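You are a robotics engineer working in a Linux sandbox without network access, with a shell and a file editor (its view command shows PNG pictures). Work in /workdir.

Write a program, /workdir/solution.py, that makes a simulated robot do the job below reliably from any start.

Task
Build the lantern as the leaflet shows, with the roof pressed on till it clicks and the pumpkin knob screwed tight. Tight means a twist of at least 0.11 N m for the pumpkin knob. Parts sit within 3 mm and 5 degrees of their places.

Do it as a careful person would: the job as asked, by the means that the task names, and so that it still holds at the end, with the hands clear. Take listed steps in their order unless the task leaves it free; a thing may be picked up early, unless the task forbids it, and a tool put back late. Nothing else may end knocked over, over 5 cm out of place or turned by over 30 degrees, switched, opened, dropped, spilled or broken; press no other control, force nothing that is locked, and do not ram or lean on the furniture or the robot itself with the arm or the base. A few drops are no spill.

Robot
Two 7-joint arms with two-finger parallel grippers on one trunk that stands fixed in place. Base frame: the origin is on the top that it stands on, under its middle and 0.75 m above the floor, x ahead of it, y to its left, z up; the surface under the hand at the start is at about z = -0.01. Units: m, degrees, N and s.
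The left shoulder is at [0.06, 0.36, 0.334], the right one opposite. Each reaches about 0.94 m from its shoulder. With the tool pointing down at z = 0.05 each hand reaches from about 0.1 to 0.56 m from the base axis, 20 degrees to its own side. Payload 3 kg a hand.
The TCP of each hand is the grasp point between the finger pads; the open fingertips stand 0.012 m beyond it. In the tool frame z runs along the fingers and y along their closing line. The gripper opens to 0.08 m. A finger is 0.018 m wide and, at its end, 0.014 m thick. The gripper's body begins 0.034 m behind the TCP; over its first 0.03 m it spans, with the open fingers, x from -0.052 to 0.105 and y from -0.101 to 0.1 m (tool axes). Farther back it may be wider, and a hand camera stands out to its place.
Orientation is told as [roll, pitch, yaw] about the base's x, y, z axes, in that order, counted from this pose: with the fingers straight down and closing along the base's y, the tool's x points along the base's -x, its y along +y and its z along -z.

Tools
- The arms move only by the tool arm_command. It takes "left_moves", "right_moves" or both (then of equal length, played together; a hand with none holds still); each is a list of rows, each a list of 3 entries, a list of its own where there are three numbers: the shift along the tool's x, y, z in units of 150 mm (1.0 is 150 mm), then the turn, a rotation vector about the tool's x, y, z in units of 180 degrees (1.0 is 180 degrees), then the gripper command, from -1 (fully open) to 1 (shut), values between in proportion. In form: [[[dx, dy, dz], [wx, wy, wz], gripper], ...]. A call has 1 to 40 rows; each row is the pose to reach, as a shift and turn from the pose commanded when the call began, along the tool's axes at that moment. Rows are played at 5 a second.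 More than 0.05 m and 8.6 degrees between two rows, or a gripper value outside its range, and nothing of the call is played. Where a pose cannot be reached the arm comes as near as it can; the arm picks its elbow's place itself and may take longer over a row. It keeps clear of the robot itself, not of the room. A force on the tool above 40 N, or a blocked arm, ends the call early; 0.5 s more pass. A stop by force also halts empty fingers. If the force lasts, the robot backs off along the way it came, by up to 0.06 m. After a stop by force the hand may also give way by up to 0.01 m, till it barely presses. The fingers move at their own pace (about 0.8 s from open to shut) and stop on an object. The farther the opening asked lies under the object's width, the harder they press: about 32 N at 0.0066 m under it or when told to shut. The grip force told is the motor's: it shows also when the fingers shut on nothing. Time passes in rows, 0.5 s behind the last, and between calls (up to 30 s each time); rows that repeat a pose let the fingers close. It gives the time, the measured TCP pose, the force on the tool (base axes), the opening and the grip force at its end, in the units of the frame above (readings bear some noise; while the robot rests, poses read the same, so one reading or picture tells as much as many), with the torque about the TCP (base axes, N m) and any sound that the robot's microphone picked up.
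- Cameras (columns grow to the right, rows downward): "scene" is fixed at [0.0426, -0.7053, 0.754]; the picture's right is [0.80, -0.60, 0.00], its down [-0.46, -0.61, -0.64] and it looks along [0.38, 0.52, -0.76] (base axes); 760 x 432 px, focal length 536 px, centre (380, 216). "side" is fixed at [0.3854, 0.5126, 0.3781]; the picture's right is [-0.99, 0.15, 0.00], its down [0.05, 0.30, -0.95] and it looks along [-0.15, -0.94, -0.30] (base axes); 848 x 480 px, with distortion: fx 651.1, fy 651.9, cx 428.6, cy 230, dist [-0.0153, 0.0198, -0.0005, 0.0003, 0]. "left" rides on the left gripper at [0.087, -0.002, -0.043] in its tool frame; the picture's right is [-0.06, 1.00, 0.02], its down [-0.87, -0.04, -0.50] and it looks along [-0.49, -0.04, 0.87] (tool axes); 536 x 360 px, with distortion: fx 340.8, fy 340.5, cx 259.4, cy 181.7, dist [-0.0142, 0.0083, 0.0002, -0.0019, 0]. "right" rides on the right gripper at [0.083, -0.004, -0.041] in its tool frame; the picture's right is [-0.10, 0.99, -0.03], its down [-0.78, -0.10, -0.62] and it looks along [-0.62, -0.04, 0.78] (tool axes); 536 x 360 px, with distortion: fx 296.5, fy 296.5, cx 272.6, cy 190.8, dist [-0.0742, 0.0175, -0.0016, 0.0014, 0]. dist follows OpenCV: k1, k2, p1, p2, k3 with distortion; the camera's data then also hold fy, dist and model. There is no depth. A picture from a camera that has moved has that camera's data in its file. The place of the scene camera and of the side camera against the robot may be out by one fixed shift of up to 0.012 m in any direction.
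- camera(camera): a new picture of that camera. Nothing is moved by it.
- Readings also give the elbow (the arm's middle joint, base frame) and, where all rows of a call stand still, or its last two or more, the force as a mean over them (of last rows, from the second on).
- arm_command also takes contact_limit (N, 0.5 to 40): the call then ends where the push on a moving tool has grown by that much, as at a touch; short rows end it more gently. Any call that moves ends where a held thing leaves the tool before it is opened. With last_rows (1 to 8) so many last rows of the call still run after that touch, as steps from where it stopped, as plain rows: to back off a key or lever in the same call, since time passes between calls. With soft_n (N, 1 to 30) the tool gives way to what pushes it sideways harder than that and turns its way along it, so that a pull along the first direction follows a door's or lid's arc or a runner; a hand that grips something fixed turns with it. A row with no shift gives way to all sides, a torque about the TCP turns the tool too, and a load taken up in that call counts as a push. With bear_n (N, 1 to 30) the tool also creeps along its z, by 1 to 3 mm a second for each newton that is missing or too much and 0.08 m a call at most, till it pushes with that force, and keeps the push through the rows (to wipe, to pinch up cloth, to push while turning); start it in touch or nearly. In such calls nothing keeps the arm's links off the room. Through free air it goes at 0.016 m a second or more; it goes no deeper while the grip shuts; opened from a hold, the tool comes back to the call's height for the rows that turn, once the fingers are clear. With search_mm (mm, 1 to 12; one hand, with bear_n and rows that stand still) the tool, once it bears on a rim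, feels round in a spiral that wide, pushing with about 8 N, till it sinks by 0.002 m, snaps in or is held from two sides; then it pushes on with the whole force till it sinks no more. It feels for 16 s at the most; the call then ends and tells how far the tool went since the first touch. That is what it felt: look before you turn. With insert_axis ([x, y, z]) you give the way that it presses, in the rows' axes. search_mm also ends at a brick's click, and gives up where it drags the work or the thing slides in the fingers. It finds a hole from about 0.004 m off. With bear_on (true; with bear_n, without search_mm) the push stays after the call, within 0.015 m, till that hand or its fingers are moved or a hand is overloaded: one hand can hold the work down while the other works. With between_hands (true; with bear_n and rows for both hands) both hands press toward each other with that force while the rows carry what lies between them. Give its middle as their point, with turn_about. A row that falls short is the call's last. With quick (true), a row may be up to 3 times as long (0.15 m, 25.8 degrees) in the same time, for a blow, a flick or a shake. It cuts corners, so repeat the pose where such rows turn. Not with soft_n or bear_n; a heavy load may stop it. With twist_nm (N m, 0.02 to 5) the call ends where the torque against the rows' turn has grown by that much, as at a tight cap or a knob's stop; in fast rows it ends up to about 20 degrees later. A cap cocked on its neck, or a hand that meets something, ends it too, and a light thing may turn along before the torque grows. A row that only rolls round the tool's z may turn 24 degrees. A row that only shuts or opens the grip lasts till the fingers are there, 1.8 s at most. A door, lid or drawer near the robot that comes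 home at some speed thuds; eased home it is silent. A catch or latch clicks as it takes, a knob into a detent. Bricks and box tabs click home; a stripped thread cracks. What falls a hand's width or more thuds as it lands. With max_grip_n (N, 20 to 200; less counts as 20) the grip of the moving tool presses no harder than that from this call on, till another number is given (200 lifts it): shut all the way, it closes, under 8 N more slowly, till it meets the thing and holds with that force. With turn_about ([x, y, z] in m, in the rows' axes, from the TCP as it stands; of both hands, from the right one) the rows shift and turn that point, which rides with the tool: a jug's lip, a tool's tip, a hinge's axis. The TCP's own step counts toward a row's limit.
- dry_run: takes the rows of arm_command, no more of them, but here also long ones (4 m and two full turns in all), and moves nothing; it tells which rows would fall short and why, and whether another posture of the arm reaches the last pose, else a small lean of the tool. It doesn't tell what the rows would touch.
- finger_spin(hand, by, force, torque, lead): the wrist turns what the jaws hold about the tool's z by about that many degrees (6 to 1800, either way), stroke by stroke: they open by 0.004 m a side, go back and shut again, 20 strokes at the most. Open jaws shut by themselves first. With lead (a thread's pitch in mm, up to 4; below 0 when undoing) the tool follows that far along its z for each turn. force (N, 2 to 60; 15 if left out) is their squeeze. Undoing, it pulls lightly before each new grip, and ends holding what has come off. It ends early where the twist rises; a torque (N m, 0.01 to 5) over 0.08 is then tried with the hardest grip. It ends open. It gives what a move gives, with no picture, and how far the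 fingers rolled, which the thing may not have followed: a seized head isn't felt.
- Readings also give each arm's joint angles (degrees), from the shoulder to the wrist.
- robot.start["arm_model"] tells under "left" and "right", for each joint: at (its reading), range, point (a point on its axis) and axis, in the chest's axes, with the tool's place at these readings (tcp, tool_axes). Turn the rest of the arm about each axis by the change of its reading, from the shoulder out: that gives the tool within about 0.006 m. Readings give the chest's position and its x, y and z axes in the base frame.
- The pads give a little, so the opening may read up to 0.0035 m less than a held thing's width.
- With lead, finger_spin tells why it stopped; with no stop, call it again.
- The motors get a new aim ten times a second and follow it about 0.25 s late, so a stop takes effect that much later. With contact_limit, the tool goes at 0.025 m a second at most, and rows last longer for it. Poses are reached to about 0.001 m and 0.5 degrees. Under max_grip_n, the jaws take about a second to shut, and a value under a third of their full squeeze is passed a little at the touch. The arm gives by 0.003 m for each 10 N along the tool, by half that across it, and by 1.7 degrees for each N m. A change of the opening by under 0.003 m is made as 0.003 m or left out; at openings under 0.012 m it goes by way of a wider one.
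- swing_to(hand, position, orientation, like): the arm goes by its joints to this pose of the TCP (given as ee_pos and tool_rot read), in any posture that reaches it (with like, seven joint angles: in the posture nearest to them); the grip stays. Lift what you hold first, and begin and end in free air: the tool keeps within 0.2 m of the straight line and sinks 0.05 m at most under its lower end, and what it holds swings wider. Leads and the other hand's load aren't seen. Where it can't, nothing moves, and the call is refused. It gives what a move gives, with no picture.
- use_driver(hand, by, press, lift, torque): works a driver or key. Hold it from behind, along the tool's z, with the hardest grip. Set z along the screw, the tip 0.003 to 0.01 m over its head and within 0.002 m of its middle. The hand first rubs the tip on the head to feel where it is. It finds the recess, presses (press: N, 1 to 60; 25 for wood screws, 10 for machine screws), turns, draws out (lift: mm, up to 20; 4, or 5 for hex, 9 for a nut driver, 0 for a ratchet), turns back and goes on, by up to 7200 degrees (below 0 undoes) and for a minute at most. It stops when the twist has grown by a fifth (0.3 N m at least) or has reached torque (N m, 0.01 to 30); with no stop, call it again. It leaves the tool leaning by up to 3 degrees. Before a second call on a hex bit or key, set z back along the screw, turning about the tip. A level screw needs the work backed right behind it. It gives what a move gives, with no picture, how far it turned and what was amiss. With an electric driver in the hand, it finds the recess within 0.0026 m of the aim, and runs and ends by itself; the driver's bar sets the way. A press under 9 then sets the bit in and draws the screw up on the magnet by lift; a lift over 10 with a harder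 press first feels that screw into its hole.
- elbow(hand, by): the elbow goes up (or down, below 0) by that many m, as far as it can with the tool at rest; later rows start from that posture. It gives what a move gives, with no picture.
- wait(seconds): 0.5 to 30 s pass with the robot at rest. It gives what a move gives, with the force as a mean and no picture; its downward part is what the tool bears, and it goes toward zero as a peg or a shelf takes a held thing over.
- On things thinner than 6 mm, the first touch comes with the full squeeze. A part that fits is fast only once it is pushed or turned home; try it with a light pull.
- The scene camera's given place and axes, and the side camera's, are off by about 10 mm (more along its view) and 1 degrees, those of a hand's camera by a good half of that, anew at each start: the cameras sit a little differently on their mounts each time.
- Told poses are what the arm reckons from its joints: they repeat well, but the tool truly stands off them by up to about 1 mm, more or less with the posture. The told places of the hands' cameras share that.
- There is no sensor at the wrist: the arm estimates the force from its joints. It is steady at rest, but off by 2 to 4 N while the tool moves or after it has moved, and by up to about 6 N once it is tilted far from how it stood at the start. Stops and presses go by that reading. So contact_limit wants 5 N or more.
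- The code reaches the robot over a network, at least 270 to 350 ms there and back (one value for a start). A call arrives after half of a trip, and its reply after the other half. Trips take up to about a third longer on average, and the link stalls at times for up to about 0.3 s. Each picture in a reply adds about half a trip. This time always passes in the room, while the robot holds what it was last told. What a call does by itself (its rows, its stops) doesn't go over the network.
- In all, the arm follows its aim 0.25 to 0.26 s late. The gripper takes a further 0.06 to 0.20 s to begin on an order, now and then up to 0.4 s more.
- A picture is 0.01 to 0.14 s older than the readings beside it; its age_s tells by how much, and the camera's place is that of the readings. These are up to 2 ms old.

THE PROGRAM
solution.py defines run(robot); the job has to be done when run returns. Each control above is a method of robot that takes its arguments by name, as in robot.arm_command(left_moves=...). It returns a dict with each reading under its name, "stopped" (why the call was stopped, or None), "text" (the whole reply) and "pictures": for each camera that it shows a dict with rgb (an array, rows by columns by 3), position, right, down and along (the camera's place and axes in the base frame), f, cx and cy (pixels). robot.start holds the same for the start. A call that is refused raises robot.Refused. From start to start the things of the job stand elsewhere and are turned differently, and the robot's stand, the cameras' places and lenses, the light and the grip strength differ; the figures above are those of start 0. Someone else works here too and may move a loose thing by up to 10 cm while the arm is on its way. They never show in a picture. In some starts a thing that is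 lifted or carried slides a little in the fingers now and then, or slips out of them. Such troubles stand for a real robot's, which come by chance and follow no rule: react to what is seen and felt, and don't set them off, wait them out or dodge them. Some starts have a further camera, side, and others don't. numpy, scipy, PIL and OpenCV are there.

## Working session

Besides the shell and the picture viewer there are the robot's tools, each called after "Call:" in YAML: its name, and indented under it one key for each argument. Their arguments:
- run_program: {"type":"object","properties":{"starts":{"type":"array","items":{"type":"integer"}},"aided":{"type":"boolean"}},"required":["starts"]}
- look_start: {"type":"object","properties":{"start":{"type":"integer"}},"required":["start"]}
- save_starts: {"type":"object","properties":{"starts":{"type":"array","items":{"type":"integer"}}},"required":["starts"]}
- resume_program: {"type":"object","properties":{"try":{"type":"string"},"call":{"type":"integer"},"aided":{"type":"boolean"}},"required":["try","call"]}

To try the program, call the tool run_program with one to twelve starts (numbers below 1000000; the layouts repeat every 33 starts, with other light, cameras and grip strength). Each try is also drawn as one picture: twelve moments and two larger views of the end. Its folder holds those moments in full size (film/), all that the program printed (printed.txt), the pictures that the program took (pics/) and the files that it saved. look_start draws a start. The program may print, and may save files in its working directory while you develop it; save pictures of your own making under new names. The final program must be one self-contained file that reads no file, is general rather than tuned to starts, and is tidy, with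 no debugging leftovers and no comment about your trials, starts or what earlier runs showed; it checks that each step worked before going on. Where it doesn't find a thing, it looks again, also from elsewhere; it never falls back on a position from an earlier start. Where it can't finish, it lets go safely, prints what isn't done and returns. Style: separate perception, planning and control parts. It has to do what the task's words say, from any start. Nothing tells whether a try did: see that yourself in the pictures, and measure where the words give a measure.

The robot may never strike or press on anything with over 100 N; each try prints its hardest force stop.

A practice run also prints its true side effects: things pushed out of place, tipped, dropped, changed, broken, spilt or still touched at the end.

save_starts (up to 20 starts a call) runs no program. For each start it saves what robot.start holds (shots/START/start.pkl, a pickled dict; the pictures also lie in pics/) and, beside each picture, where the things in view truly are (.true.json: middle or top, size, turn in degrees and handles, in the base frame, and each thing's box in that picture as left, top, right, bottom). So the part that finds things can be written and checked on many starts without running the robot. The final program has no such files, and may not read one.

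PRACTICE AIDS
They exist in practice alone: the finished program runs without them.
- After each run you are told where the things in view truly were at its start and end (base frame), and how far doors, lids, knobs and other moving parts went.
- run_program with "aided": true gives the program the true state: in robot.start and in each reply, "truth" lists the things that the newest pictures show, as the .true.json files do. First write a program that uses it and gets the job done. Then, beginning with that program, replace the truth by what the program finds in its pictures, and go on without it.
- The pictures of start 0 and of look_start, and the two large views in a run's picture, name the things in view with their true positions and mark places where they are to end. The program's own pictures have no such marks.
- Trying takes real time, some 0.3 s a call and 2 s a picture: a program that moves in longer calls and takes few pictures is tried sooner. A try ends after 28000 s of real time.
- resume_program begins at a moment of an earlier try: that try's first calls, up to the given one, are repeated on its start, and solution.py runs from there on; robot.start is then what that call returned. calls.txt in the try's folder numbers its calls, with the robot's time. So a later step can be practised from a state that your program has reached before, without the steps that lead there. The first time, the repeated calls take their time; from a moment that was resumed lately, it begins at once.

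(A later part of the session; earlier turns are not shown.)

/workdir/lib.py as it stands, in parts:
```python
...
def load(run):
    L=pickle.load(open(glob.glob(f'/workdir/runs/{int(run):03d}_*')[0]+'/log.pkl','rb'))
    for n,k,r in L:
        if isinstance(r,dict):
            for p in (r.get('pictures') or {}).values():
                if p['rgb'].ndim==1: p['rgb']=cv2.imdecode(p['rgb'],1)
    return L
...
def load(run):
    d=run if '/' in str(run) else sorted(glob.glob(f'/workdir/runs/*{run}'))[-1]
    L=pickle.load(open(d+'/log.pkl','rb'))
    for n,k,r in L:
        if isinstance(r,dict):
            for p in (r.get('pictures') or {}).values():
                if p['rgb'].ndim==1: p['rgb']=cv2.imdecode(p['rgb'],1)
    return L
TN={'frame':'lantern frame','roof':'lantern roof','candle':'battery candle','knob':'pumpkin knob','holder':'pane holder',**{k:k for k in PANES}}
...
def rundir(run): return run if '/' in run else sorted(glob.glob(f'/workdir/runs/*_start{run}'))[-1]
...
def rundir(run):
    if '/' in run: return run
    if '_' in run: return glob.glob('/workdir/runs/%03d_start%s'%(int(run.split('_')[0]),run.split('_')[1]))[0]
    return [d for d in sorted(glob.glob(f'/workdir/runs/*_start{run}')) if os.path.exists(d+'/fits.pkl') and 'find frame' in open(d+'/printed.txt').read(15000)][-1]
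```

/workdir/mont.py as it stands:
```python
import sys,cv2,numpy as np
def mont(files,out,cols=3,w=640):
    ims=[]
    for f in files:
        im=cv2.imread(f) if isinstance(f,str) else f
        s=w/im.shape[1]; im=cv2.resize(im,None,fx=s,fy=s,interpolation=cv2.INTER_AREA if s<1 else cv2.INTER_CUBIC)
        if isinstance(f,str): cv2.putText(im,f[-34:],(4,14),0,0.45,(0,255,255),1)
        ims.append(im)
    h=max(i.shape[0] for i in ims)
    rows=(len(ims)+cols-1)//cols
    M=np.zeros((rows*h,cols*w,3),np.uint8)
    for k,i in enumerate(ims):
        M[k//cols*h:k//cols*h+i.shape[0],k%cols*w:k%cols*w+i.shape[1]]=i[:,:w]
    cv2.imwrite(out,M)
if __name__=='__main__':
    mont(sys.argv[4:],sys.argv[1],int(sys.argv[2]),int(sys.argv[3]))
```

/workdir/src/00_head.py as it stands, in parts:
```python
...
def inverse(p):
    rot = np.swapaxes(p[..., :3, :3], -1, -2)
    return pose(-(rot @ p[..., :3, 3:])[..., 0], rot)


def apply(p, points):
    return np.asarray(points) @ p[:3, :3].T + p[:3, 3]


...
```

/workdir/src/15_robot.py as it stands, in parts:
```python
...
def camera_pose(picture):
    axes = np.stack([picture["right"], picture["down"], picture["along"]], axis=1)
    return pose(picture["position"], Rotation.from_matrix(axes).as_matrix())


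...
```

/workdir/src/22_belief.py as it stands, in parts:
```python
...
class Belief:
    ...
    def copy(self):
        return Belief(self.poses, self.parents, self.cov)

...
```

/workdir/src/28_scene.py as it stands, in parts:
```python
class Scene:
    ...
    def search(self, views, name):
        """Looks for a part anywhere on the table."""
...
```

```bash
cd /workdir; cat > seg <<'EOF'
#!/usr/bin/env python3
"""seg RUN_START a b [regex to drop]"""
import sys,re,glob
r,s=sys.argv[1].split('_'); a,b=map(int,sys.argv[2:4]); n=0; drop=sys.argv[4] if len(sys.argv)>4 else 'camera'
for l in open('/workdir/runs/%03d_start%s/printed.txt'%(int(r),s)):
    if m:=re.match(r'  #(\d+)',l): n=int(m[1])
    if a<=n<=b and l.strip() and not re.search(drop,l):
        l=re.sub(r' +',' ',l.strip()).replace('arm_command','go').replace('swing_to','sw'); l=re.sub(r'(left|right) \d+\.\d ',lambda m:m[1][0].upper()+' ',l).replace(', ',' ')
        print(l[:230])
EOF
chmod +x seg; ./seg 36_6 477 664 'camera|swing_to'; cat ov.py | head -20
```

```text
update frame=31/46~15+59/100~41 holder=63/75~1+20/21~1 green=0/0~0+17/22~4 *roof=212/219~5+87/94~7
seated roof [[-0.15 0.08 -0.02] [-0.08 0.02 -0.07] [-0.14 0.01 -0.15] [-0.08 0.08 0.06]]
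STEP knob at 477 cpu 113
PLAN knob [('right' 'knob' 5.1 30 [-2.0 -9.0 19.0] [0.2 0.7 -0.7] [-82 17 -9 -170 20 142 -7]) ('right' 'knob' 5.1 30 [-2.0 -9.0 19.0] [0.2 0.7 -0.7] [-82 17 -9 -170 20 142 -7])]
#478 go R [0.4462 -0.4945 0.237] [-1.9 -25.2 125.8] q [ 11 -5 -36 136 12 69 -156] F [0.3 -0.9 4.1] 0.01 g 0.043 0.1
update *knob=52/55~3
#487 dry_run right {}
#488 go R [0.0571 -0.5082 0.0333] [-0.1 44.2 -104.8] q [-80 12 -13 168 14 45 -4] F [-0.2 -4.7 3.6] 0.1 g 0.043 0.1
update *knob=56/65~9
#491 go R [0.0629 -0.4885 0.0109] [-0.2 44.2 -104.8] q [-81 18 -10 169 20 39 -7] F [-1.7 -4.2 3.3] 0.06 g 0.043 0.1
#492 go R [0.0629 -0.4887 0.011] [-0.1 44.2 -104.8] q [-81 18 -10 169 20 39 -7] F [-1.7 -3.6 3.5] 0.02 g 0.029 38.6
#493 go R [0.0502 -0.5347 0.0769] [-0.1 44.0 -104.9] q [-80 2 -17 166 7 56 1] F [0.3 -1.2 0.9] 0.13 g 0.029 38.5
STEP knob at 493 cpu 125
Setback: a swing fell short: stopped (right hand): the held thing left the tool; the commanded pose is now the measured one
STEP knob at 495 cpu 126
SLIP knob [ 172. -534. 190.]
truth [{'name': 'pumpkin knob' 'centre': [0.185 -0.407 0.006] 'size': [0.031 0.031 0.029] 'yaw': 60.0 'tilt': 0 'foot_top_z': [-0.009 0.02]}]
#498 go R [0.173 -0.5448 0.2084] [13.2 43.9 -51.0] q [-34 -18 -30 156 -1 84 -2] F [-0.2 -2.9 2.0] -0.15 g 0.0428 0.1
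Setback: the knob slipped out of the fingers
STEP knob at 498 cpu 126
find knob [0.87 0.86 0.82 0.81]
STEP knob at 507 cpu 129
PLAN knob [('right' 'knob' 4.3 30 [2.0 -2.0 16.0] [-0.5 0.5 -0.7] [-19 19 -8 -168 24 141 -7]) ('right' 'knob' 4.3 30 [2.0 -2.0 16.0] [-0.5 0.5 -0.7] [-19 19 -8 -168 24 141 -7])]
#508 go R [0.1319 -0.6903 0.2589] [46.4 43.1 -25.7] q [-77 9 -3 123 3 108 -36] F [1.0 -2.4 3.4] 0.16 g 0.0428 0.1
update frame=1/16~15 *knob=50/57~6
#514 dry_run right {}
#515 go R [0.2019 -0.4239 0.0292] [0.2 44.2 -44.8] q [-18 14 -12 167 19 45 -4] F [0.0 -2.8 2.2] -0.13 g 0.0428 0.1
update *knob=59/74~13
#518 go R [0.1867 -0.4097 0.0082] [0.3 44.2 -44.8] q [-18 18 -8 168 24 39 -8] F [1.4 -2.8 3.3] -0.15 g 0.0428 0.1
#519 go R [0.1867 -0.4097 0.0081] [0.2 44.2 -44.8] q [-18 18 -8 168 24 39 -8] F [1.3 -2.8 3.3] -0.15 g 0.0297 39.2
#520 go R [0.2208 -0.4438 0.0728] [0.2 44.2 -44.8] q [-18 4 -15 165 11 55 1] F [0.0 -0.5 -0.1] 0.03 g 0.0297 39.0
STEP knob at 520 cpu 150
#521 go R [0.2209 -0.4441 0.0933] [0.2 44.2 -44.8] q [-18 -1 -16 166 9 59 3] F [0.7 -0.9 0.8] 0.08 g 0.0297 38.9
#525 dry_run right {}
update frame=3/44~41 *knob=40/58~15
#528 go R [0.3232 -0.1399 0.0118] [-0.1 44.1 14.9] q [ 27 30 6 134 11 59 9] F [1.0 -0.7 2.7] 0.09 g 0.0297 38.8
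#529 go R [0.323 -0.14 0.0083] [0.0 44.2 15.0] q [ 27 31 6 134 11 59 9] F [-0.1 -2.1 7.2] -0.08 g 0.0297 38.6
#530 go R [0.3231 -0.14 0.0082] [-0.1 44.1 14.9] q [ 27 31 6 134 11 58 9] F [0.6 -1.6 3.1] -0.09 g 0.0428 0.0
#531 go R [0.3539 -0.131 0.0531] [-0.1 44.1 14.9] q [ 26 26 6 130 10 67 10] F [0.6 -0.5 1.2] 0.09 g 0.0428 0.0
STEP knob at 531 cpu 150
PLAN knob [('left' 'knob' 0.2 30 [0.0 0.0 16.0] [0.0 0.0 -1.0] [-63 36 0 -121 0 158 27]) None]
#532 go L [0.4708 0.3599 0.9043] [-0.3 -39.9 0.2] q [ 2 -10 -1 50 0 100 0] F [-1.3 -1.0 1.9] 0.08 g 0.0428 0.1
#533 go R [0.3534 -0.1314 0.0729] [-0.1 44.1 14.9] q [ 26 24 6 131 10 69 10] F [2.4 -0.4 0.6] 0.02 g 0.0428 0.1
update frame=42/79~32 yellow=16/16~0 *knob=44/47~0
#542 dry_run left {}
#543 go L [0.3206 -0.1416 0.0382] [0.0 0.1 -90.1] q [ 60 32 2 122 -3 25 -26] F [-0.6 -0.2 2.0] 0.08 g 0.0428 0.0
update frame=3/28~25 *knob=53/56~2
#546 go L [0.3199 -0.1413 0.0089] [0.0 0.1 -90.1] q [ 60 36 2 121 -3 23 -25] F [-0.2 -0.7 1.8] -0.08 g 0.0428 0.1
#547 go L [0.3199 -0.1413 0.0088] [0.0 0.1 -90.1] q [ 60 36 2 121 -3 23 -25] F [-0.3 -0.8 1.8] -0.08 g 0.0297 39.3
#548 go L [0.32 -0.141 0.0797] [0.1 0.1 -90.1] q [ 60 27 3 124 -3 30 -26] F [0.2 -0.8 0.8] -0.16 g 0.0 30.9 {'stopped': 'stopped in row 10 (left hand): the held thing left the tool; the commanded pose is now the measured one' 'sto
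SLIP knob [ 320. -141. 63.]
truth [{'name': 'pumpkin knob' 'centre': [0.319 -0.152 0.006] 'size': [0.031 0.031 0.029] 'yaw': 118.0 'tilt': 0 'foot_top_z': [-0.009 0.02]}]
#551 go L [0.3199 -0.1408 0.0801] [0.0 0.1 -90.1] q [ 60 26 3 124 -3 30 -26] F [-0.4 -0.9 1.3] -0.14 g 0.0428 0.0
Setback: the knob slipped out of the fingers
STEP knob at 551 cpu 151
find knob [0.86 0.86 0.86 0.8 ]
STEP knob at 558 cpu 154
PLAN knob [('left' 'knob' 3.1 30 [-1.0 0.0 10.0] [0.3 0.0 1.0] [-79 38 15 -125 16 170 111]) None]
#559 go L [0.4238 -0.1721 0.2915] [-0.2 5.6 157.4] q [ 54 16 2 104 -5 55 -144] F [-0.6 -1.3 2.2] 0.13 g 0.0428 0.0
update frame=42/69~27 roof=6/15~9 *knob=37/38~1
#563 dry_run left {}
#564 go L [0.311 -0.1504 0.0401] [0.2 15.0 165.8] q [ 77 32 -13 127 -21 13 -107] F [0.8 -0.6 1.7] 0.01 g 0.0428 0.1
update frame=26/46~20 *knob=37/48~5
#567 go L [0.3185 -0.1526 0.0114] [0.2 15.0 165.8] q [ 76 37 -13 124 -22 10 -107] F [0.7 -0.6 2.1] -0.16 g 0.0428 0.1
#568 go L [0.3185 -0.1526 0.0115] [0.2 15.0 165.8] q [ 76 37 -13 124 -22 10 -107] F [0.8 -0.5 2.1] -0.17 g 0.0295 39.1
#569 go L [0.3005 -0.1475 0.0937] [0.2 15.0 165.8] q [ 78 24 -13 130 -21 18 -108] F [0.7 -0.9 0.8] -0.17 g 0.0295 39.0
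STEP knob at 569 cpu 159
PLAN handover [('left' 'knob' 1.8 30 [-1.0 -0.0 10.0] [0.3 0.0 1.0] [-24 -21 17 -156 -84 101 97]) ('right' 'knob' 1.8 30 [0.0 0.0 16.0] [0.0 0.0 -1.0] [142 -79 -82 -143 22 191 29])]
update *knob=21/48~6
update *knob=28/47~8
#574 go R [0.4709 -0.3602 0.9052] [0.1 -39.8 -0.2] q [ 1 -10 -1 49 0 100 0] F [0.4 -1.1 1.8] 0.09 g 0.0428 0.1
update *knob=24/47~9
update *knob=21/47~12
#581 dry_run right {}
#582 go R [0.4041 0.082 0.3655] [82.5 37.5 -0.1] q [135 -78 -80 147 25 -7 28] F [-1.0 -5.3 2.2] 0.0 g 0.0428 0.0
update *knob=29/53~12
update *knob=29/53~12
#585 go R [0.4017 0.1113 0.3626] [82.5 37.5 -0.1] q [141 -79 -82 143 24 -10 28] F [0.2 -4.2 3.7] 0.18 g 0.0428 0.0
#586 go R [0.402 0.112 0.3619] [82.5 37.6 -0.1] q [141 -79 -82 143 24 -10 28] F [-1.8 -3.6 3.7] 0.07 g 0.0295 39.2
#587 go L [0.4006 0.1248 0.3603] [-80.3 -51.8 -12.3] q [ 24 -21 -16 156 84 79 -97] F [-1.5 0.9 0.6] -0.01 g 0.0425 0.0
#588 go L [0.4073 0.2098 0.3687] [-80.3 -51.8 -12.3] q [ 16 -22 -25 154 71 88 -96] F [-0.5 1.3 1.2] -0.23 g 0.0425 0.1
STEP knob at 588 cpu 187
#592 dry_run right {}
update frame=19/21~2+62/84~22 holder=0/0~0+39/39~0 yellow=0/0~0+16/16~0 *roof=189/203~7+70/80~9 *knob=17/55~27+3/14~1
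update frame=19/21~2+62/84~22 holder=0/0~0+38/39~1 yellow=0/0~0+16/16~0 *roof=188/203~8+69/80~10 *knob=20/49~19+1/15~2
Setback: the knob was not where it had been
STEP knob at 597 cpu 188
#598 go R [0.357 -0.3255 0.2028] [0.0 0.3 35.7] q [-23 -39 37 170 31 47 -51] F [1.3 -0.6 -0.8] 0.01 g 0.0295 39.2
#601 dry_run right {}
update frame=8/9~1+66/84~18 holder=0/0~0+38/39~1 yellow=0/0~0+16/16~0 *roof=185/198~13+71/80~8 *knob=17/55~23+8/12~2
update frame=8/9~1+64/84~20 holder=0/0~0+38/39~1 yellow=0/0~0+16/16~0 *roof=185/199~14+71/80~8 *knob=18/52~20+7/12~3
misfit knob [[-0.47 0.16 -31.21] [-0.47 0.16 -31.34] [-0.47 0.16 -31.17] [-0.47 0.16 -31.37]]
#606 go R [0.356 -0.3252 0.1608] [-0.4 -0.4 65.3] q [ 37 -30 -41 173 -34 35 -36] F [1.0 -0.6 2.7] 0.17 g 0.0295 39.0
update frame=15/26~11+66/84~18 holder=0/0~0+38/39~1 yellow=0/0~0+16/16~0 *roof=204/223~10+74/81~6 *knob=17/55~26+5/9~3
update frame=16/26~10+65/84~19 holder=0/0~0+38/39~1 yellow=0/0~0+16/16~0 *roof=203/223~11+74/81~6 *knob=18/55~25+5/9~3
misfit knob [[0.54 0.01 -3.45] [0.54 0.01 -3.31] [0.54 0.01 -3.43] [0.54 0.01 -3.33]]
#610 go R [0.3574 -0.3247 0.1606] [0.1 -0.1 65.4] q [ 38 -29 -40 172 -33 35 -37] F [-2.7 -2.8 11.9] 0.02 g 0.0295 38.5
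update frame=18/24~6+65/84~19 holder=0/0~0+37/39~2 yellow=0/0~0+16/16~0 *roof=204/220~8+71/81~9 *knob=15/53~26+5/9~2
update frame=17/24~7+65/84~19 holder=0/0~0+37/39~2 yellow=0/0~0+16/16~0 *roof=204/220~7+71/81~9 *knob=16/58~27+5/10~2
misfit knob [[-0.77 -0.43 -3.25] [-0.77 -0.43 -3.37] [-0.77 -0.43 -3.27] [-0.77 -0.43 -3.35]]
#614 go R [0.3566 -0.3256 0.1605] [-0.2 -0.1 65.2] q [ 39 -30 -42 172 -35 36 -35] F [-5.9 -2.3 21.3] 0.03 g 0.0295 39.0
update frame=18/26~8+66/84~18 holder=0/0~0+38/39~1 yellow=0/0~0+16/16~0 *roof=205/222~7+73/81~7 *knob=15/51~24+5/8~2
update frame=18/26~8+66/84~18 holder=0/0~0+38/39~1 yellow=0/0~0+16/16~0 *roof=207/222~5+73/81~7 *knob=16/59~30+6/9~2
misfit knob [[-0.34 0.25 -3.43] [-0.34 0.25 -3.37] [-0.34 0.25 -3.36] [-0.34 0.25 -3.44]]
#618 go R [0.3563 -0.3251 0.1602] [-0.2 -0.7 65.2] q [ 40 -30 -44 172 -36 36 -34] F [-7.3 -0.5 27.9] 0.04 g 0.0295 39.0
update frame=18/23~5+68/84~16 holder=0/0~0+37/39~2 yellow=0/0~0+16/16~0 *roof=203/220~8+69/80~10 *knob=11/51~22+5/9~2
update frame=18/23~5+68/84~16 holder=0/0~0+37/39~2 yellow=0/0~0+16/16~0 *roof=200/219~10+69/80~10 *knob=9/66~25+5/11~0
Setback: the knob was not where it had been
STEP knob at 621 cpu 191
#622 go R [0.3553 -0.3255 0.2012] [-0.2 -0.6 65.2] q [ 38 -40 -40 171 -34 47 -35] F [1.1 -1.4 -1.3] -0.01 g 0.0295 38.9
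#624 dry_run right {}
update frame=8/47~39+59/80~21 holder=0/0~0+35/37~1 yellow=0/0~0+15/15~0 *roof=185/197~9+69/76~7 *knob=16/50~24+4/11~4
update frame=7/47~40+58/80~22 holder=0/0~0+35/37~1 yellow=0/0~0+15/15~0 *roof=188/197~8+67/76~9 *knob=17/55~26+5/12~4
misfit knob [[0.14 0.39 -30.53] [0.14 0.39 -30.69] [0.14 0.39 -30.57] [0.13 0.39 -30.65]]
#631 go R [0.3568 -0.3245 0.1604] [-0.3 -0.2 95.2] q [ 44 -32 -49 172 -41 38 -61] F [0.5 -0.1 2.5] 0.09 g 0.0295 39.3
update frame=10/60~50+54/80~26 holder=0/0~0+35/37~1 yellow=0/0~0+15/15~0 *roof=185/203~13+68/76~8 *knob=16/51~24+5/7~1
update frame=10/60~50+54/80~26 holder=0/0~0+35/37~1 yellow=0/0~0+14/15~1 *roof=186/200~9+70/76~6 *knob=11/52~30+6/7~1
misfit knob [[-0.08 0.22 -4.17] [-0.08 0.22 -4.13] [-0.08 0.22 -4.1] [-0.08 0.22 -4.2]]
#635 go R [0.3572 -0.3245 0.1602] [-0.2 -0.4 95.4] q [ 44 -32 -49 172 -40 38 -62] F [-2.2 -2.9 15.1] -0.05 g 0.0295 38.8
update frame=13/60~47+57/80~23 holder=0/0~0+35/37~1 yellow=0/0~0+15/15~0 *roof=179/203~18+68/76~8 *knob=21/53~20+5/7~1
update frame=13/60~47+57/80~23 holder=0/0~0+35/37~1 yellow=0/0~0+15/15~0 *roof=179/200~15+69/76~7 *knob=11/58~32+6/8~1
misfit knob [[-0.96 0.08 -3.9] [-0.96 0.08 -3.83] [-0.96 0.08 -3.89] [-0.96 0.08 -3.84]]
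#639 go R [0.356 -0.324 0.1601] [-0.4 -0.3 95.3] q [ 44 -32 -49 172 -40 37 -62] F [-7.2 -3.7 26.6] 0.13 g 0.0295 38.1
update frame=10/60~50+57/81~24 holder=0/0~0+36/37~1 yellow=0/0~0+15/15~0 *roof=188/203~12+69/76~7 *knob=18/53~23+5/7~1
update frame=11/60~49+57/82~25 holder=0/0~0+36/37~1 yellow=0/0~0+15/15~0 *roof=182/200~13+70/76~6 *knob=13/60~29+6/8~1
misfit knob [[-0.64 -0.83 -3.78] [-0.64 -0.83 -3.58] [-0.64 -0.83 -3.68] [-0.64 -0.83 -3.68]]
#643 go R [0.3538 -0.326 0.1555] [0.5 -0.3 95.5] q [ 44 -31 -49 172 -40 37 -62] F [-15.9 -6.7 28.8] 0.05 g 0.0295 39.0
update frame=20/66~45+58/82~24 holder=0/0~0+36/37~1 yellow=0/0~0+14/15~1 *roof=130/193~54+61/76~15 *knob=16/51~23+3/6~2
update frame=13/67~53+53/82~29 holder=0/0~0+36/37~1 yellow=0/0~0+15/15~0 *roof=175/195~15+66/74~8 *knob=15/61~32+6/8~2
misfit knob [[2.86 2.54 1.33] [2.86 2.54 0.95] [2.86 2.54 1.18] [2.86 2.54 1.1]]
#647 go R [0.3586 -0.3224 0.1592] [-0.6 -0.2 95.5] q [ 44 -31 -48 172 -40 37 -62] F [-9.3 -3.2 32.3] 0.07 g 0.0295 38.8
update frame=11/54~43+58/82~24 holder=0/0~0+36/37~1 yellow=0/0~0+15/15~0 *roof=188/204~10+67/76~9 *knob=14/52~25+6/11~2
update frame=8/54~46+58/82~24 holder=0/0~0+36/37~1 yellow=0/0~0+15/15~0 *roof=186/202~10+68/76~8 *knob=12/52~22+6/11~2
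Setback: the knob was not where it had been
STEP knob at 650 cpu 194
#651 go L [0.1535 -0.2172 0.2352] [-59.6 -15.9 23.7] q [ 75 7 8 133 -128 29 -145] F [0.5 0.4 -1.2] -0.22 g 0.0425 0.1
#656 go R [0.3575 -0.3228 0.1998] [-0.3 -0.6 95.5] q [ 43 -41 -44 170 -37 48 -62] F [0.4 0.1 -1.1] 0.02 g 0.0295 39.0
#658 dry_run right {}
update frame=9/47~38+58/81~23 holder=0/0~0+36/37~1 yellow=0/0~0+14/15~1 *roof=190/197~3+70/76~6 *knob=12/49~24+4/13~4
update frame=9/47~38+58/82~24 holder=0/0~0+36/37~1 yellow=0/0~0+14/15~1 *roof=191/197~3+70/76~6 *knob=10/54~26+7/13~1
Setback: the knob was not where it had been
STEP knob at 664 cpu 195
"""ov.py RUN n1 n2 ... : overlays of the last fit at call n (or raw picture)"""
from lib import *
os.system("rm -f v/a.png")
run=sys.argv[1]; d=rundir(run); L=load(d); F,S=pickle.load(open(d+'/fits.pkl','rb')); ims=[]
rig=Rig(Fake(L[0][2]))
for n in map(int,sys.argv[2:]):
    f=[f for f in F if f[0]>=n]; 
    if not f or f[0][0]>n+3:
        while L[n][0]!='camera': n+=1
        im=cv2.resize(list(L[n][2]['pictures'].values())[0]['rgb'][...,::-1],None,fx=2,fy=2); cv2.putText(im,str(n),(3,22),0,.8,(0,255,255),2); ims.append(im); continue
    n=f[0][0]; f=[x for x in f if x[0]==n][-1]; b=Belief(f[1],f[2],np.zeros((6*len(f[1]),)*2))
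    for j,(h,st) in enumerate(f[3]):
        k=n-len(f[3])+1+j; rig.reading=[r for c,_,r in L[:k] if isinstance(r,dict) and 'left_ee_pos' in r][-1]
        v=View(L[k][2]['pictures'][h],h,st,rig.arms[h].bracket,rig.balls(),b.places()); im=draw(b,v); cv2.putText(im,f'{k} {h}',(3,22),0,.8,(0,255,255),2); ims.append(im)
mont(ims,'v/a.png',2 if len(ims)<7 else 3,900 if len(ims)<7 else 620)
```

```bash
cd /workdir && cat > crop.py <<'EOF'
"""crop.py RUN NAME n... : crops round a true place"""
from lib import *
d=rundir(sys.argv[1]); L=load(d); name=TN[sys.argv[2]]; ims=[]
for n in map(int,sys.argv[3:]):
    while L[n][0]!='camera' or L[n][1]['camera']=='scene': n+=1
    p=list(L[n][2]['pictures'].values())[0]; T=[t for t in L[n][2]['truth'] if t['name']==name]
    if not T: print(n,'not seen'); continue
    l=apply(inverse(camera_pose(p)),T[0]['centre']); c=(l[0]/l[2]*p['f']+p['cx'],l[1]/l[2]*p['f']+p['cy']); r=int(max(T[0]['size'])*2.6/l[2]*p['f'])
    im=cv2.resize(cv2.getRectSubPix(p['rgb'][...,::-1].copy(),(r,r),c),(330,330),interpolation=cv2.INTER_CUBIC); cv2.putText(im,str(n),(3,22),0,.7,(0,255,255),2); ims.append(im); print(n,T[0]['centre'],T[0]['tilt'])
mont(ims,'v/a.png',4,330)
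EOF
python3 crop.py 36_6 knob 540 553 557 561 565 571 579 594
```

```text
541 [0.32, -0.141, 0.006] 0
554 [0.319, -0.152, 0.006] 0
558 [0.319, -0.152, 0.006] 0
562 [0.319, -0.152, 0.006] 0
566 [0.319, -0.152, 0.006] 0
573 [0.401, 0.119, 0.361] 96
580 [0.401, 0.119, 0.361] 96
596 [0.358, -0.325, 0.185] 180
```

View /workdir/v/a.png

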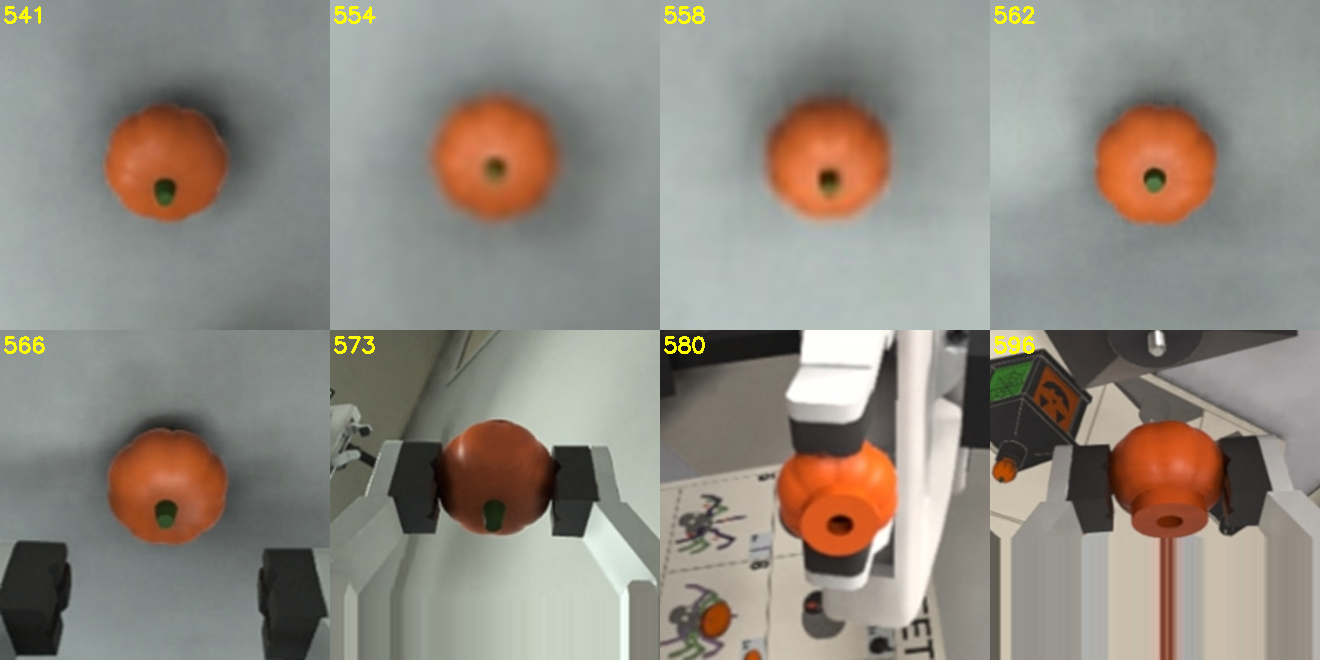

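```bash
cd /workdir && ./seg 36_20 445 640 'camera|swing_to|STEP' | cut -c1-200 | head -100
```

```text
update frame=7/8~1+75/125~50 knob=13/13~0+0/0~0 holder=77/79~1+0/0~0 orange=0/0~0+23/25~1 *roof=223/254~31+96/115~18
seated roof [[-0.04 0.18 -0.89] [-0.32 0.23 -0.45] [-0.15 0.35 -0.77] [-0.21 0.06 -0.57]]
PLAN knob [('right' 'knob' 7.2 30 [-2.0 -6.0 21.0] [0.1 0.3 -1.0] [-82 26 -24 -164 -134 194 -47]) ('right' 'knob' 7.2 30 [-2.0 -6.0 21.0] [0.1 0.3 -1.0] [-82 26 -24 -164 -134 194 -47])]
#446 go R [0.3226 -0.403 0.1896] [1.5 -46.3 102.1] q [ 4 -17 -35 160 25 69 -146] F [-0.6 1.5 0.5] -0.02 g 0.0429 0.1
#447 go L [0.3016 -0.2578 0.1976] [0.1 0.3 169.3] q [ 59 28 11 100 -7 52 -118] F [0.2 1.2 0.7] 0.0 g 0.0481 0.0
update frame=39/52~12 *knob=45/51~3 orange=15/15~0
#456 dry_run right {'right hand would fall short': "row 4 5 (row 4: the arm would meet the robot's body; short by 0.016 m and 0.0 degrees; no clear posture reaches the last pose from here; it does wit
Setback: the right arm cannot go on from this posture
PLAN knob [('right' 'knob' 7.5 30 [5.0 -5.0 21.0] [-0.2 0.2 -1.0] [-37 29 -42 -165 -135 193 -79]) ('right' 'knob' 7.5 30 [5.0 -5.0 21.0] [-0.2 0.2 -1.0] [-37 29 -42 -165 -135 193 -79])]
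#457 go R [0.0683 -0.5055 0.101] [0.0 -18.0 75.3] q [ -47 14 -53 161 -155 -31 -20] F [-1.4 1.0 -0.2] -0.13 g 0.0429 0.1
update *knob=45/49~3
#464 dry_run right {'right hand would fall short': "row 3 4 5 (row 3: the arm would meet the robot's body; short by 0.008 m and 0.0 degrees; no clear posture reaches the last pose from here; it does w
Setback: the right arm cannot go on from this posture
PLAN knob [('right' 'knob' 8.2 30 [-3.0 -5.0 18.0] [0.4 0.7 -0.6] [-138 22 28 -168 0 137 13]) ('right' 'knob' 8.2 30 [-3.0 -5.0 18.0] [0.4 0.7 -0.6] [-138 22 28 -168 0 137 13])]
#465 go R [0.101 -0.4964 0.101] [0.0 -17.8 135.1] q [ 2 23 -74 162 -153 -31 -55] F [-0.1 -0.1 -0.5] 0.02 g 0.0429 0.1
update *knob=52/55~3
#475 dry_run right {'right hand would fall short': "row 5 (row 5: the arm would meet the robot's body; short by 0.009 m and 0.0 degrees; no clear posture reaches the last pose from here; it does with 
Setback: the right arm cannot go on from this posture
PLAN knob [('right' 'knob' 10.4 30 [-0.0 -6.0 21.0] [0.0 0.3 -1.0] [-71 27 -26 -162 -140 195 -47]) ('right' 'knob' 10.4 30 [-0.0 -6.0 21.0] [0.0 0.3 -1.0] [-71 27 -26 -162 -140 195 -47])]
#476 go R [0.0409 -0.5364 0.0696] [0.0 52.0 -120.2] q [-142 12 33 161 5 60 9] F [-1.2 -0.8 -1.1] -0.21 g 0.0429 0.0
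#477 go R [0.0178 -0.5772 0.1073] [-0.1 52.0 -120.3] q [-141 8 32 154 6 71 8] F [0.3 1.0 -0.2] -0.26 g 0.0429 0.1
update frame=55/69~14 *knob=42/50~6 orange=15/16~1
#485 dry_run right {'right hand would fall short': "row 4 5 (row 4: the arm would meet the robot's body; short by 0.006 m and 0.0 degrees; no clear posture reaches the last pose from here; it does wit
Setback: the right arm cannot go on from this posture
PLAN knob [('right' 'knob' 14.1 30 [-4.0 -5.0 18.0] [0.5 0.6 -0.6] [-131 21 21 -169 11 137 -3]) ('right' 'knob' 14.1 30 [-4.0 -5.0 18.0] [0.5 0.6 -0.6] [-131 21 21 -169 11 137 -3])]
#486 go R [0.0781 -0.5057 0.1009] [0.1 -17.7 90.0] q [ -39 14 -52 160 -159 -31 -22] F [-0.6 -0.3 -0.4] -0.1 g 0.0429 0.0
update *knob=53/55~2
#493 dry_run right {'right hand would fall short': "row 5 (row 5: the arm would meet the robot's body; short by 0.012 m and 0.0 degrees; no clear posture reaches the last pose from here; it does with 
Setback: the right arm cannot go on from this posture
PLAN knob [('right' 'knob' 17.3 30 [-2.0 -6.0 21.0] [0.1 0.3 -1.0] [-82 26 -24 -164 -134 194 -47]) ('right' 'knob' 17.3 30 [-2.0 -6.0 21.0] [0.1 0.3 -1.0] [-82 26 -24 -164 -134 194 -47])]
#494 go R [0.0344 -0.5324 0.0698] [12.8 51.3 -109.7] q [-128 10 17 162 11 60 -4] F [0.2 -0.2 -0.3] -0.26 g 0.0429 0.0
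#495 go R [0.0154 -0.5583 0.0942] [12.8 51.2 -109.8] q [-128 8 16 157 10 67 -4] F [-0.2 -0.3 0.2] -0.26 g 0.0429 0.0
update frame=36/51~12 *knob=45/50~2 orange=15/15~0
#504 dry_run right {'right hand would fall short': "row 4 5 (row 4: the arm would meet the robot's body; short by 0.017 m and 0.0 degrees; no clear posture reaches the last pose from here; it does wit
Setback: the right arm cannot go on from this posture
PLAN knob [('right' 'knob' 20.2 30 [-1.0 -2.0 15.0] [0.4 0.7 -0.6] [-137 23 27 -169 0 138 13]) ('right' 'knob' 20.2 30 [-1.0 -2.0 15.0] [0.4 0.7 -0.6] [-137 23 27 -169 0 138 13])]
#505 go R [0.069 -0.5043 0.1012] [-0.2 -18.0 75.0] q [ -48 14 -52 161 -155 -31 -20] F [-0.2 1.1 0.5] -0.05 g 0.0429 0.0
update *knob=55/56~1
#512 dry_run right {'right hand would fall short': "row 5 (row 5: the arm would meet the robot's body; short by 0.014 m and 0.0 degrees; no clear posture reaches the last pose from here; it does with 
Setback: the right arm cannot go on from this posture
PLAN shove [('right' 'knob' 5.8 0 [-2.0 6.0 46.0] [0.4 0.7 -0.6] [-106 10 5 -172 18 131 18])]
#513 go R [0.0428 -0.533 0.067] [0.0 51.8 -119.9] q [-136 11 28 162 6 59 8] F [0.6 -0.2 0.3] -0.26 g 0.0 28.5
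#514 go R [0.0149 -0.5815 0.1111] [0.0 51.7 -119.9] q [-135 7 26 153 6 72 7] F [0.8 -0.2 -1.3] -0.33 g 0.0 27.7
update *knob=45/47~2
#519 dry_run right {'right hand would fall short': "row 3 4 5 (row 3: the arm would meet the robot's body; short by 0.005 m and 0.0 degrees; no clear posture reaches the last pose from here; it does w
Setback: the right arm cannot go on from this posture
PLAN shove [('right' 'knob' 5.9 0 [5.0 4.0 47.0] [0.2 0.8 -0.6] [-95 10 4 -171 13 130 -47])]
#520 go R [0.0438 -0.5251 0.0985] [-20.8 47.9 -145.7] q [-113 1 8 164 11 65 22] F [1.0 -0.7 -0.4] -0.08 g 0.0 28.0
#521 go R [0.0247 -0.5594 0.1298] [-20.8 47.9 -145.7] q [-114 0 6 158 9 74 22] F [1.7 0.3 -0.3] -0.12 g 0.0 28.4
update frame=40/56~16 *knob=48/50~1 orange=12/14~1
#526 dry_run right {}
#527 go R [0.0765 -0.4911 0.0655] [42.7 32.0 -44.3] q [-102 7 8 168 10 56 -45] F [0.0 -0.9 0.9] -0.15 g 0.0 28.0
update frame=14/17~3 *knob=59/61~2
#530 go R [0.0822 -0.4686 0.047] [42.7 31.9 -44.3] q [-101 10 8 171 11 50 -46] F [-0.3 -0.7 -1.1] -0.12 g 0.0 27.8
#531 go R [0.0821 -0.4686 0.0471] [42.7 31.9 -44.3] q [-101 10 8 171 11 50 -46] F [-0.3 -0.6 -1.0] -0.11 g 0.0 28.1
#532 go R [0.0821 -0.4686 0.046] [42.7 31.9 -44.3] q [-101 11 8 171 11 50 -46] F [0.1 -0.8 -0.5] -0.02 g 0.0 28.2
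#533 go R [0.0824 -0.4685 0.0454] [42.7 31.9 -44.3] q [-101 11 8 171 11 50 -46] F [0.1 0.6 1.9] -0.06 g 0.0 28.3
#534 go R [0.0823 -0.4685 0.0454] [42.7 32.0 -44.3] q [-101 11 8 171 11 50 -46] F [0.1 0.8 5.0] -0.06 g 0.0 27.9
#535 go R [0.0399 -0.5109 0.0452] [42.7 32.0 -44.4] q [-103 14 2 163 3 55 -47] F [2.2 0.4 5.9] -0.11 g 0.0 27.5
#536 go R [0.0399 -0.5109 0.0452] [42.7 32.0 -44.3] q [-103 14 2 163 3 55 -47] F [2.1 0.5 5.8] -0.12 g 0.0 27.8
#537 go R [0.0313 -0.5451 0.0877] [42.7 31.9 -44.3] q [-102 7 1 159 3 66 -46] F [-1.9 0.0 -1.3] -0.52 g 0.0 28.1
find knob [0.89 0.88 0.88 0.81]
PLAN shove [('right' 'knob' 2.3 0 [5.0 -4.0 -18.0] [0.4 -0.5 0.8] [-104 5 -3 -172 18 137 1])]
#546 go R [0.2157 -0.5005 0.2677] [-32.9 41.2 -60.5] q [-33 -21 2 153 -11 98 20] F [-1.8 -0.9 0.1] -0.34 g 0.0 28.1
update *knob=37/40~3
#552 dry_run right {}
#553 go R [0.028 -0.5262 0.0696] [0.2 39.9 -124.9] q [-99 0 -10 170 14 49 3] F [0.4 -0.7 1.3] -0.08 g 0.0 27.8
update *knob=36/50~12
#556 go R [0.0392 -0.5107 0.0464] [0.2 39.9 -124.9] q [-98 5 -8 172 19 43 0] F [-0.2 -1.1 0.8] -0.14 g 0.0 27.9
#557 go R [0.0392 -0.5108 0.0465] [0.2 39.9 -124.9] q [-98 5 -8 172 19 43 0] F [-0.3 -1.3 0.8] -0.15 g 0.0 28.2
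#558 go R [0.0391 -0.5109 0.0451] [0.2 39.9 -124.9] q [-98 6 -8 172 19 42 0] F [0.2 -1.3 1.2] 0.01 g 0.0 28.1
#559 go R [0.0394 -0.5105 0.0444] [0.2 39.9 -124.9] q [-98 6 -8 172 20 42 0] F [0.1 -0.6 2.0] 0.07 g 0.0 28.5
#560 go R [0.0392 -0.5108 0.0432] [0.2 39.9 -124.9] q [-98 6 -8 172 20 42 0] F [0.0 -0.4 1.5] 0.06 g 0.0 27.8
#561 go R [0.0392 -0.5109 0.0422] [0.2 39.9 -124.9] q [-98 6 -8 172 20 42 -1] F [-0.1 -0.2 1.2] -0.07 g 0.0 28.3
#562 go R [0.0393 -0.511 0.0412] [0.2 39.9 -124.9] q [-98 7 -8 172 20 42 -1] F [0.1 -0.5 0.9] -0.08 g 0.0 28.5
#563 go R [0.0392 -0.5108 0.0404] [0.2 39.9 -124.9] q [-98 7 -8 172 20 42 -1] F [0.9 -1.0 -0.2] -0.12 g 0.0 27.6
#564 go R [0.0393 -0.5108 0.039] [0.2 39.9 -124.9] q [-98 8 -8 172 21 41 -1] F [-0.3 -0.8 0.2] -0.2 g 0.0 28.2
#565 go R [0.0393 -0.5108 0.0381] [0.2 39.9 -124.9] q [-98 8 -8 171 21 41 -1] F [0.5 0.4 0.2] -0.15 g 0.0 28.3
#566 go R [0.0391 -0.5111 0.038] [0.2 39.8 -124.9] q [-98 8 -8 171 21 41 -1] F [0.4 0.2 4.0] -0.16 g 0.0 27.9
#567 go R [0.0368 -0.5126 0.038] [0.2 39.8 -124.9] q [-98 8 -8 171 20 41 -1] F [0.2 -0.3 -1.0] -0.16 g 0.0004 0.0 {'stopped': 'stopped in row 3 (right hand): the force on the tool passed its limit at 
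#568 go R [0.0368 -0.5127 0.0381] [0.3 39.8 -124.9] q [-98 8 -8 171 20 41 -1] F [0.4 -0.6 -0.9] -0.14 g 0.0 0.0
#569 go R [0.02 -0.5359 0.088] [0.2 39.8 -124.9] q [-99 -3 -12 169 11 54 5] F [0.2 -0.7 0.1] -0.33 g 0.0 0.2
find knob [0.89 0.86 0.86 0.81]
PLAN shove [('right' 'knob' 2.2 0 [6.0 -3.0 -18.0] [0.5 -0.4 0.8] [-104 6 -3 -172 18 137 1])]
#579 go R [-0.1083 -0.6232 0.2715] [41.3 39.7 -76.6] q [-118 0 -8 130 4 104 -35] F [1.1 0.4 0.7] -0.32 g 0.0 0.0
update *knob=39/40~1
#583 dry_run right {}
#584 go R [0.0264 -0.5287 0.0695] [0.2 40.0 -124.9] q [-99 1 -10 170 14 49 3] F [-0.2 -1.6 -0.3] -0.13 g 0.0 0.1
update *knob=34/50~15
#587 go R [0.0377 -0.5128 0.046] [0.2 40.0 -125.0] q [-98 6 -8 172 19 43 0] F [-0.4 -0.7 0.6] -0.13 g 0.0 0.0
#588 go R [0.0377 -0.5128 0.046] [0.2 40.0 -124.9] q [-98 6 -8 172 19 43 0] F [-0.4 -0.7 0.5] -0.12 g 0.0 0.0
#589 go R [0.0375 -0.5129 0.0448] [0.2 40.0 -124.9] q [-98 6 -8 171 19 43 0] F [-0.6 -1.3 0.9] -0.06 g 0.0 0.0
#590 go R [0.0374 -0.5128 0.0438] [0.2 40.0 -124.9] q [-98 6 -8 171 19 43 0] F [-0.2 -1.8 0.6] 0.0 g 0.0 0.1
#591 go R [0.0374 -0.5129 0.0429] [0.2 40.0 -124.9] q [-98 7 -8 171 20 42 0] F [0.4 -2.0 1.8] 0.0 g 0.0 0.1
#592 go R [0.0374 -0.5129 0.0429] [0.2 40.0 -124.9] q [-98 7 -8 171 20 42 0] F [0.5 -2.0 1.7] 0.0 g 0.0 0.0
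#593 go R [0.0383 -0.5123 0.0412] [0.2 40.0 -124.9] q [-98 7 -8 171 20 42 -1] F [0.5 -2.1 1.5] 0.13 g 0.0 0.1
#594 go R [0.0383 -0.5123 0.0401] [0.2 40.0 -124.9] q [-98 7 -8 171 20 42 -1] F [0.1 -1.7 1.4] 0.13 g 0.0 0.0
#595 go R [0.038 -0.5122 0.0392] [0.2 40.0 -124.9] q [-98 8 -8 171 20 42 -1] F [0.0 -1.9 1.8] 0.08 g 0.0 0.1
#596 go R [0.0383 -0.5122 0.0381] [0.2 40.0 -124.9] q [-98 8 -8 171 21 41 -1] F [-0.5 -1.0 1.7] 0.03 g 0.0 0.1
#597 go R [0.0382 -0.5124 0.0379] [0.2 40.0 -124.9] q [-98 8 -8 171 21 41 -1] F [-0.9 -0.3 9.1] 0.11 g 0.0 0.0
```

```bash
cd /workdir && ./seg 36_16 435 512 'camera|swing_to|STEP' | cut -c1-220
```

```text
update frame=49/50~1+69/104~35 holder=0/0~0+25/26~0 knob=10/13~1+13/15~2 *roof=239/256~17+106/123~17
seated roof [[-0.12 -0.1 0.09] [-0.09 -0.16 -0.59] [-0.14 -0.15 -0.23] [-0.07 -0.12 -0.28]]
PLAN knob [None None]
Setback: neither hand has room to get the knob to its seat
PLAN shove [('right' 'knob' 7.9 0 [-2.0 -6.0 47.0] [-0.7 -0.3 -0.6] [-63 14 34 -172 -60 124 -123])]
#436 go R [0.3899 -0.0916 0.2464] [0.0 -30.8 -141.1] q [ 26 4 13 125 -1 82 -179] F [1.8 1.3 2.4] 0.17 g 0.0 27.3
update *knob=49/56~5
#446 dry_run right {}
#447 go R [0.1862 -0.4574 0.0846] [42.4 -31.9 144.4] q [ -60 0 48 171 -33 58 -138] F [4.4 0.5 2.3] -0.16 g 0.0 27.2 {'stopped': "stopped in row 5 (right hand): the arm was blocked (arm near the robot's body); the command
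#448 go R [0.2286 -0.4376 0.1222] [42.4 -31.9 144.4] q [ -53 -7 51 166 -18 66 -147] F [4.7 0.4 3.1] -0.22 g 0.0 27.6
Setback: the right hand did not get hold of the knob
find knob [0.88 0.04 0. ]
PLAN shove [('right' 'knob' 15.7 0 [-2.0 -6.0 47.0] [-0.7 -0.3 -0.6] [-63 14 34 -172 -60 124 -123])]
#456 go R [0.2944 -0.4091 0.263] [-40.2 41.8 -45.5] q [ -5 -11 1 145 -8 101 28] F [4.4 1.4 3.2] 0.03 g 0.0 27.6
update *knob=48/55~5
#461 dry_run right {}
#462 go R [0.1884 -0.457 0.0872] [42.4 -31.7 144.4] q [ -61 0 50 171 -32 59 -139] F [1.5 0.5 2.6] -0.09 g 0.0 27.4 {'stopped': "stopped in row 4 (right hand): the arm was blocked (arm near the robot's body); the commande
#463 go R [0.2311 -0.4374 0.1248] [42.4 -31.7 144.4] q [ -54 -8 52 166 -18 67 -148] F [3.3 1.8 1.9] -0.11 g 0.0 27.2
Setback: the right hand did not get hold of the knob
find knob [0.9 0.11 0. ]
PLAN knob [None None]
Setback: neither hand has room to get the knob to its seat
PLAN shove [('right' 'knob' 18.2 0 [-6.0 -3.0 47.0] [-0.7 -0.3 -0.6] [-64 14 33 -172 -57 125 -123])]
#471 go R [0.2625 -0.3608 0.2633] [-39.9 42.0 -25.2] q [ 10 -19 2 153 -11 100 25] F [3.8 1.0 3.1] -0.08 g 0.0 27.3
update *knob=46/57~8
#476 dry_run right {}
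#477 go R [0.1754 -0.462 0.0781] [42.6 -31.7 139.2] q [ -60 3 44 171 -34 58 -136] F [4.3 -0.2 2.6] -0.15 g 0.0 27.3 {'stopped': "stopped in row 7 (right hand): the arm was blocked (arm near the robot's body); the command
#478 go R [0.219 -0.446 0.1158] [42.5 -31.7 139.2] q [ -55 -5 48 166 -20 66 -144] F [5.7 0.7 2.4] -0.25 g 0.0 27.1
Setback: the right hand did not get hold of the knob
#479 go R [0.2229 -0.4447 0.1243] [42.5 -31.7 139.2] q [ -54 -7 48 166 -17 67 -146] F [4.3 1.3 2.8] -0.04 g 0.0 27.5
find knob [0.88 0.09 0. ]
PLAN shove [('right' 'knob' 12.6 0 [-5.0 -7.0 47.0] [-0.7 -0.1 -0.7] [-34 9 -2 -172 -40 134 -139])]
#487 go R [0.2619 -0.3604 0.2633] [-39.9 41.8 -25.3] q [ 10 -19 2 153 -11 100 25] F [5.3 0.9 3.1] -0.01 g 0.0 27.4
update *knob=36/55~15
#491 dry_run right {}
#492 go R [0.1549 -0.4796 0.0611] [34.9 -34.7 133.3] q [ -29 4 -1 171 -32 51 -144] F [4.7 1.0 2.3] -0.05 g 0.0 27.2
update *knob=40/74~21
update *knob=47/74~11
#495 go R [0.1348 -0.4825 0.041] [35.0 -34.7 133.3] q [ -36 10 1 172 -40 46 -139] F [5.1 3.2 2.8] 0.12 g 0.0 27.3
#496 go R [0.1349 -0.4826 0.041] [35.0 -34.7 133.3] q [ -36 10 1 172 -40 46 -139] F [5.0 3.4 2.9] 0.12 g 0.0 27.3
#497 go R [0.1348 -0.4824 0.04] [34.9 -34.7 133.3] q [ -36 10 1 172 -40 46 -139] F [4.6 1.8 2.9] 0.02 g 0.0 26.6
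#498 go R [0.1348 -0.4825 0.0387] [34.9 -34.7 133.3] q [ -36 10 1 172 -41 46 -138] F [4.8 0.6 3.0] 0.04 g 0.0 26.8
#499 go R [0.135 -0.4825 0.0379] [34.9 -34.7 133.3] q [ -36 11 1 172 -41 46 -138] F [4.1 0.4 3.3] -0.02 g 0.0 26.9
#500 go R [0.1351 -0.4826 0.0374] [34.9 -34.7 133.3] q [ -36 11 1 172 -41 46 -138] F [3.5 -0.1 5.4] -0.09 g 0.0 27.0
#501 go R [0.1351 -0.483 0.0369] [34.9 -34.7 133.3] q [ -36 11 1 172 -41 46 -138] F [2.9 -0.7 6.2] -0.1 g 0.0 26.9
#502 go R [0.1775 -0.4403 0.0366] [34.9 -34.8 133.3] q [ -31 12 10 169 -27 48 -138] F [3.8 -0.7 9.5] -0.05 g 0.0 27.3
#503 go R [0.1775 -0.4403 0.0366] [34.9 -34.8 133.3] q [ -31 12 10 169 -27 48 -138] F [3.9 -0.7 9.4] -0.06 g 0.0 27.6
#504 go R [0.211 -0.4368 0.081] [34.9 -34.7 133.3] q [ -29 3 14 166 -17 58 -144] F [4.1 1.3 2.2] 0.05 g 0.0 27.5
#505 go R [0.2105 -0.437 0.141] [34.7 -34.6 133.5] q [ -27 -12 14 168 -11 70 -151] F [2.9 2.2 2.2] 0.01 g 0.0 27.2
find knob [0.9 0.9 0.88 0.83]
PLAN knob [None None]
Setback: neither hand has room to get the knob to its seat
PLAN knob [None None]
Setback: neither hand has room to get the knob to its seat
PLAN knob [None None]
```

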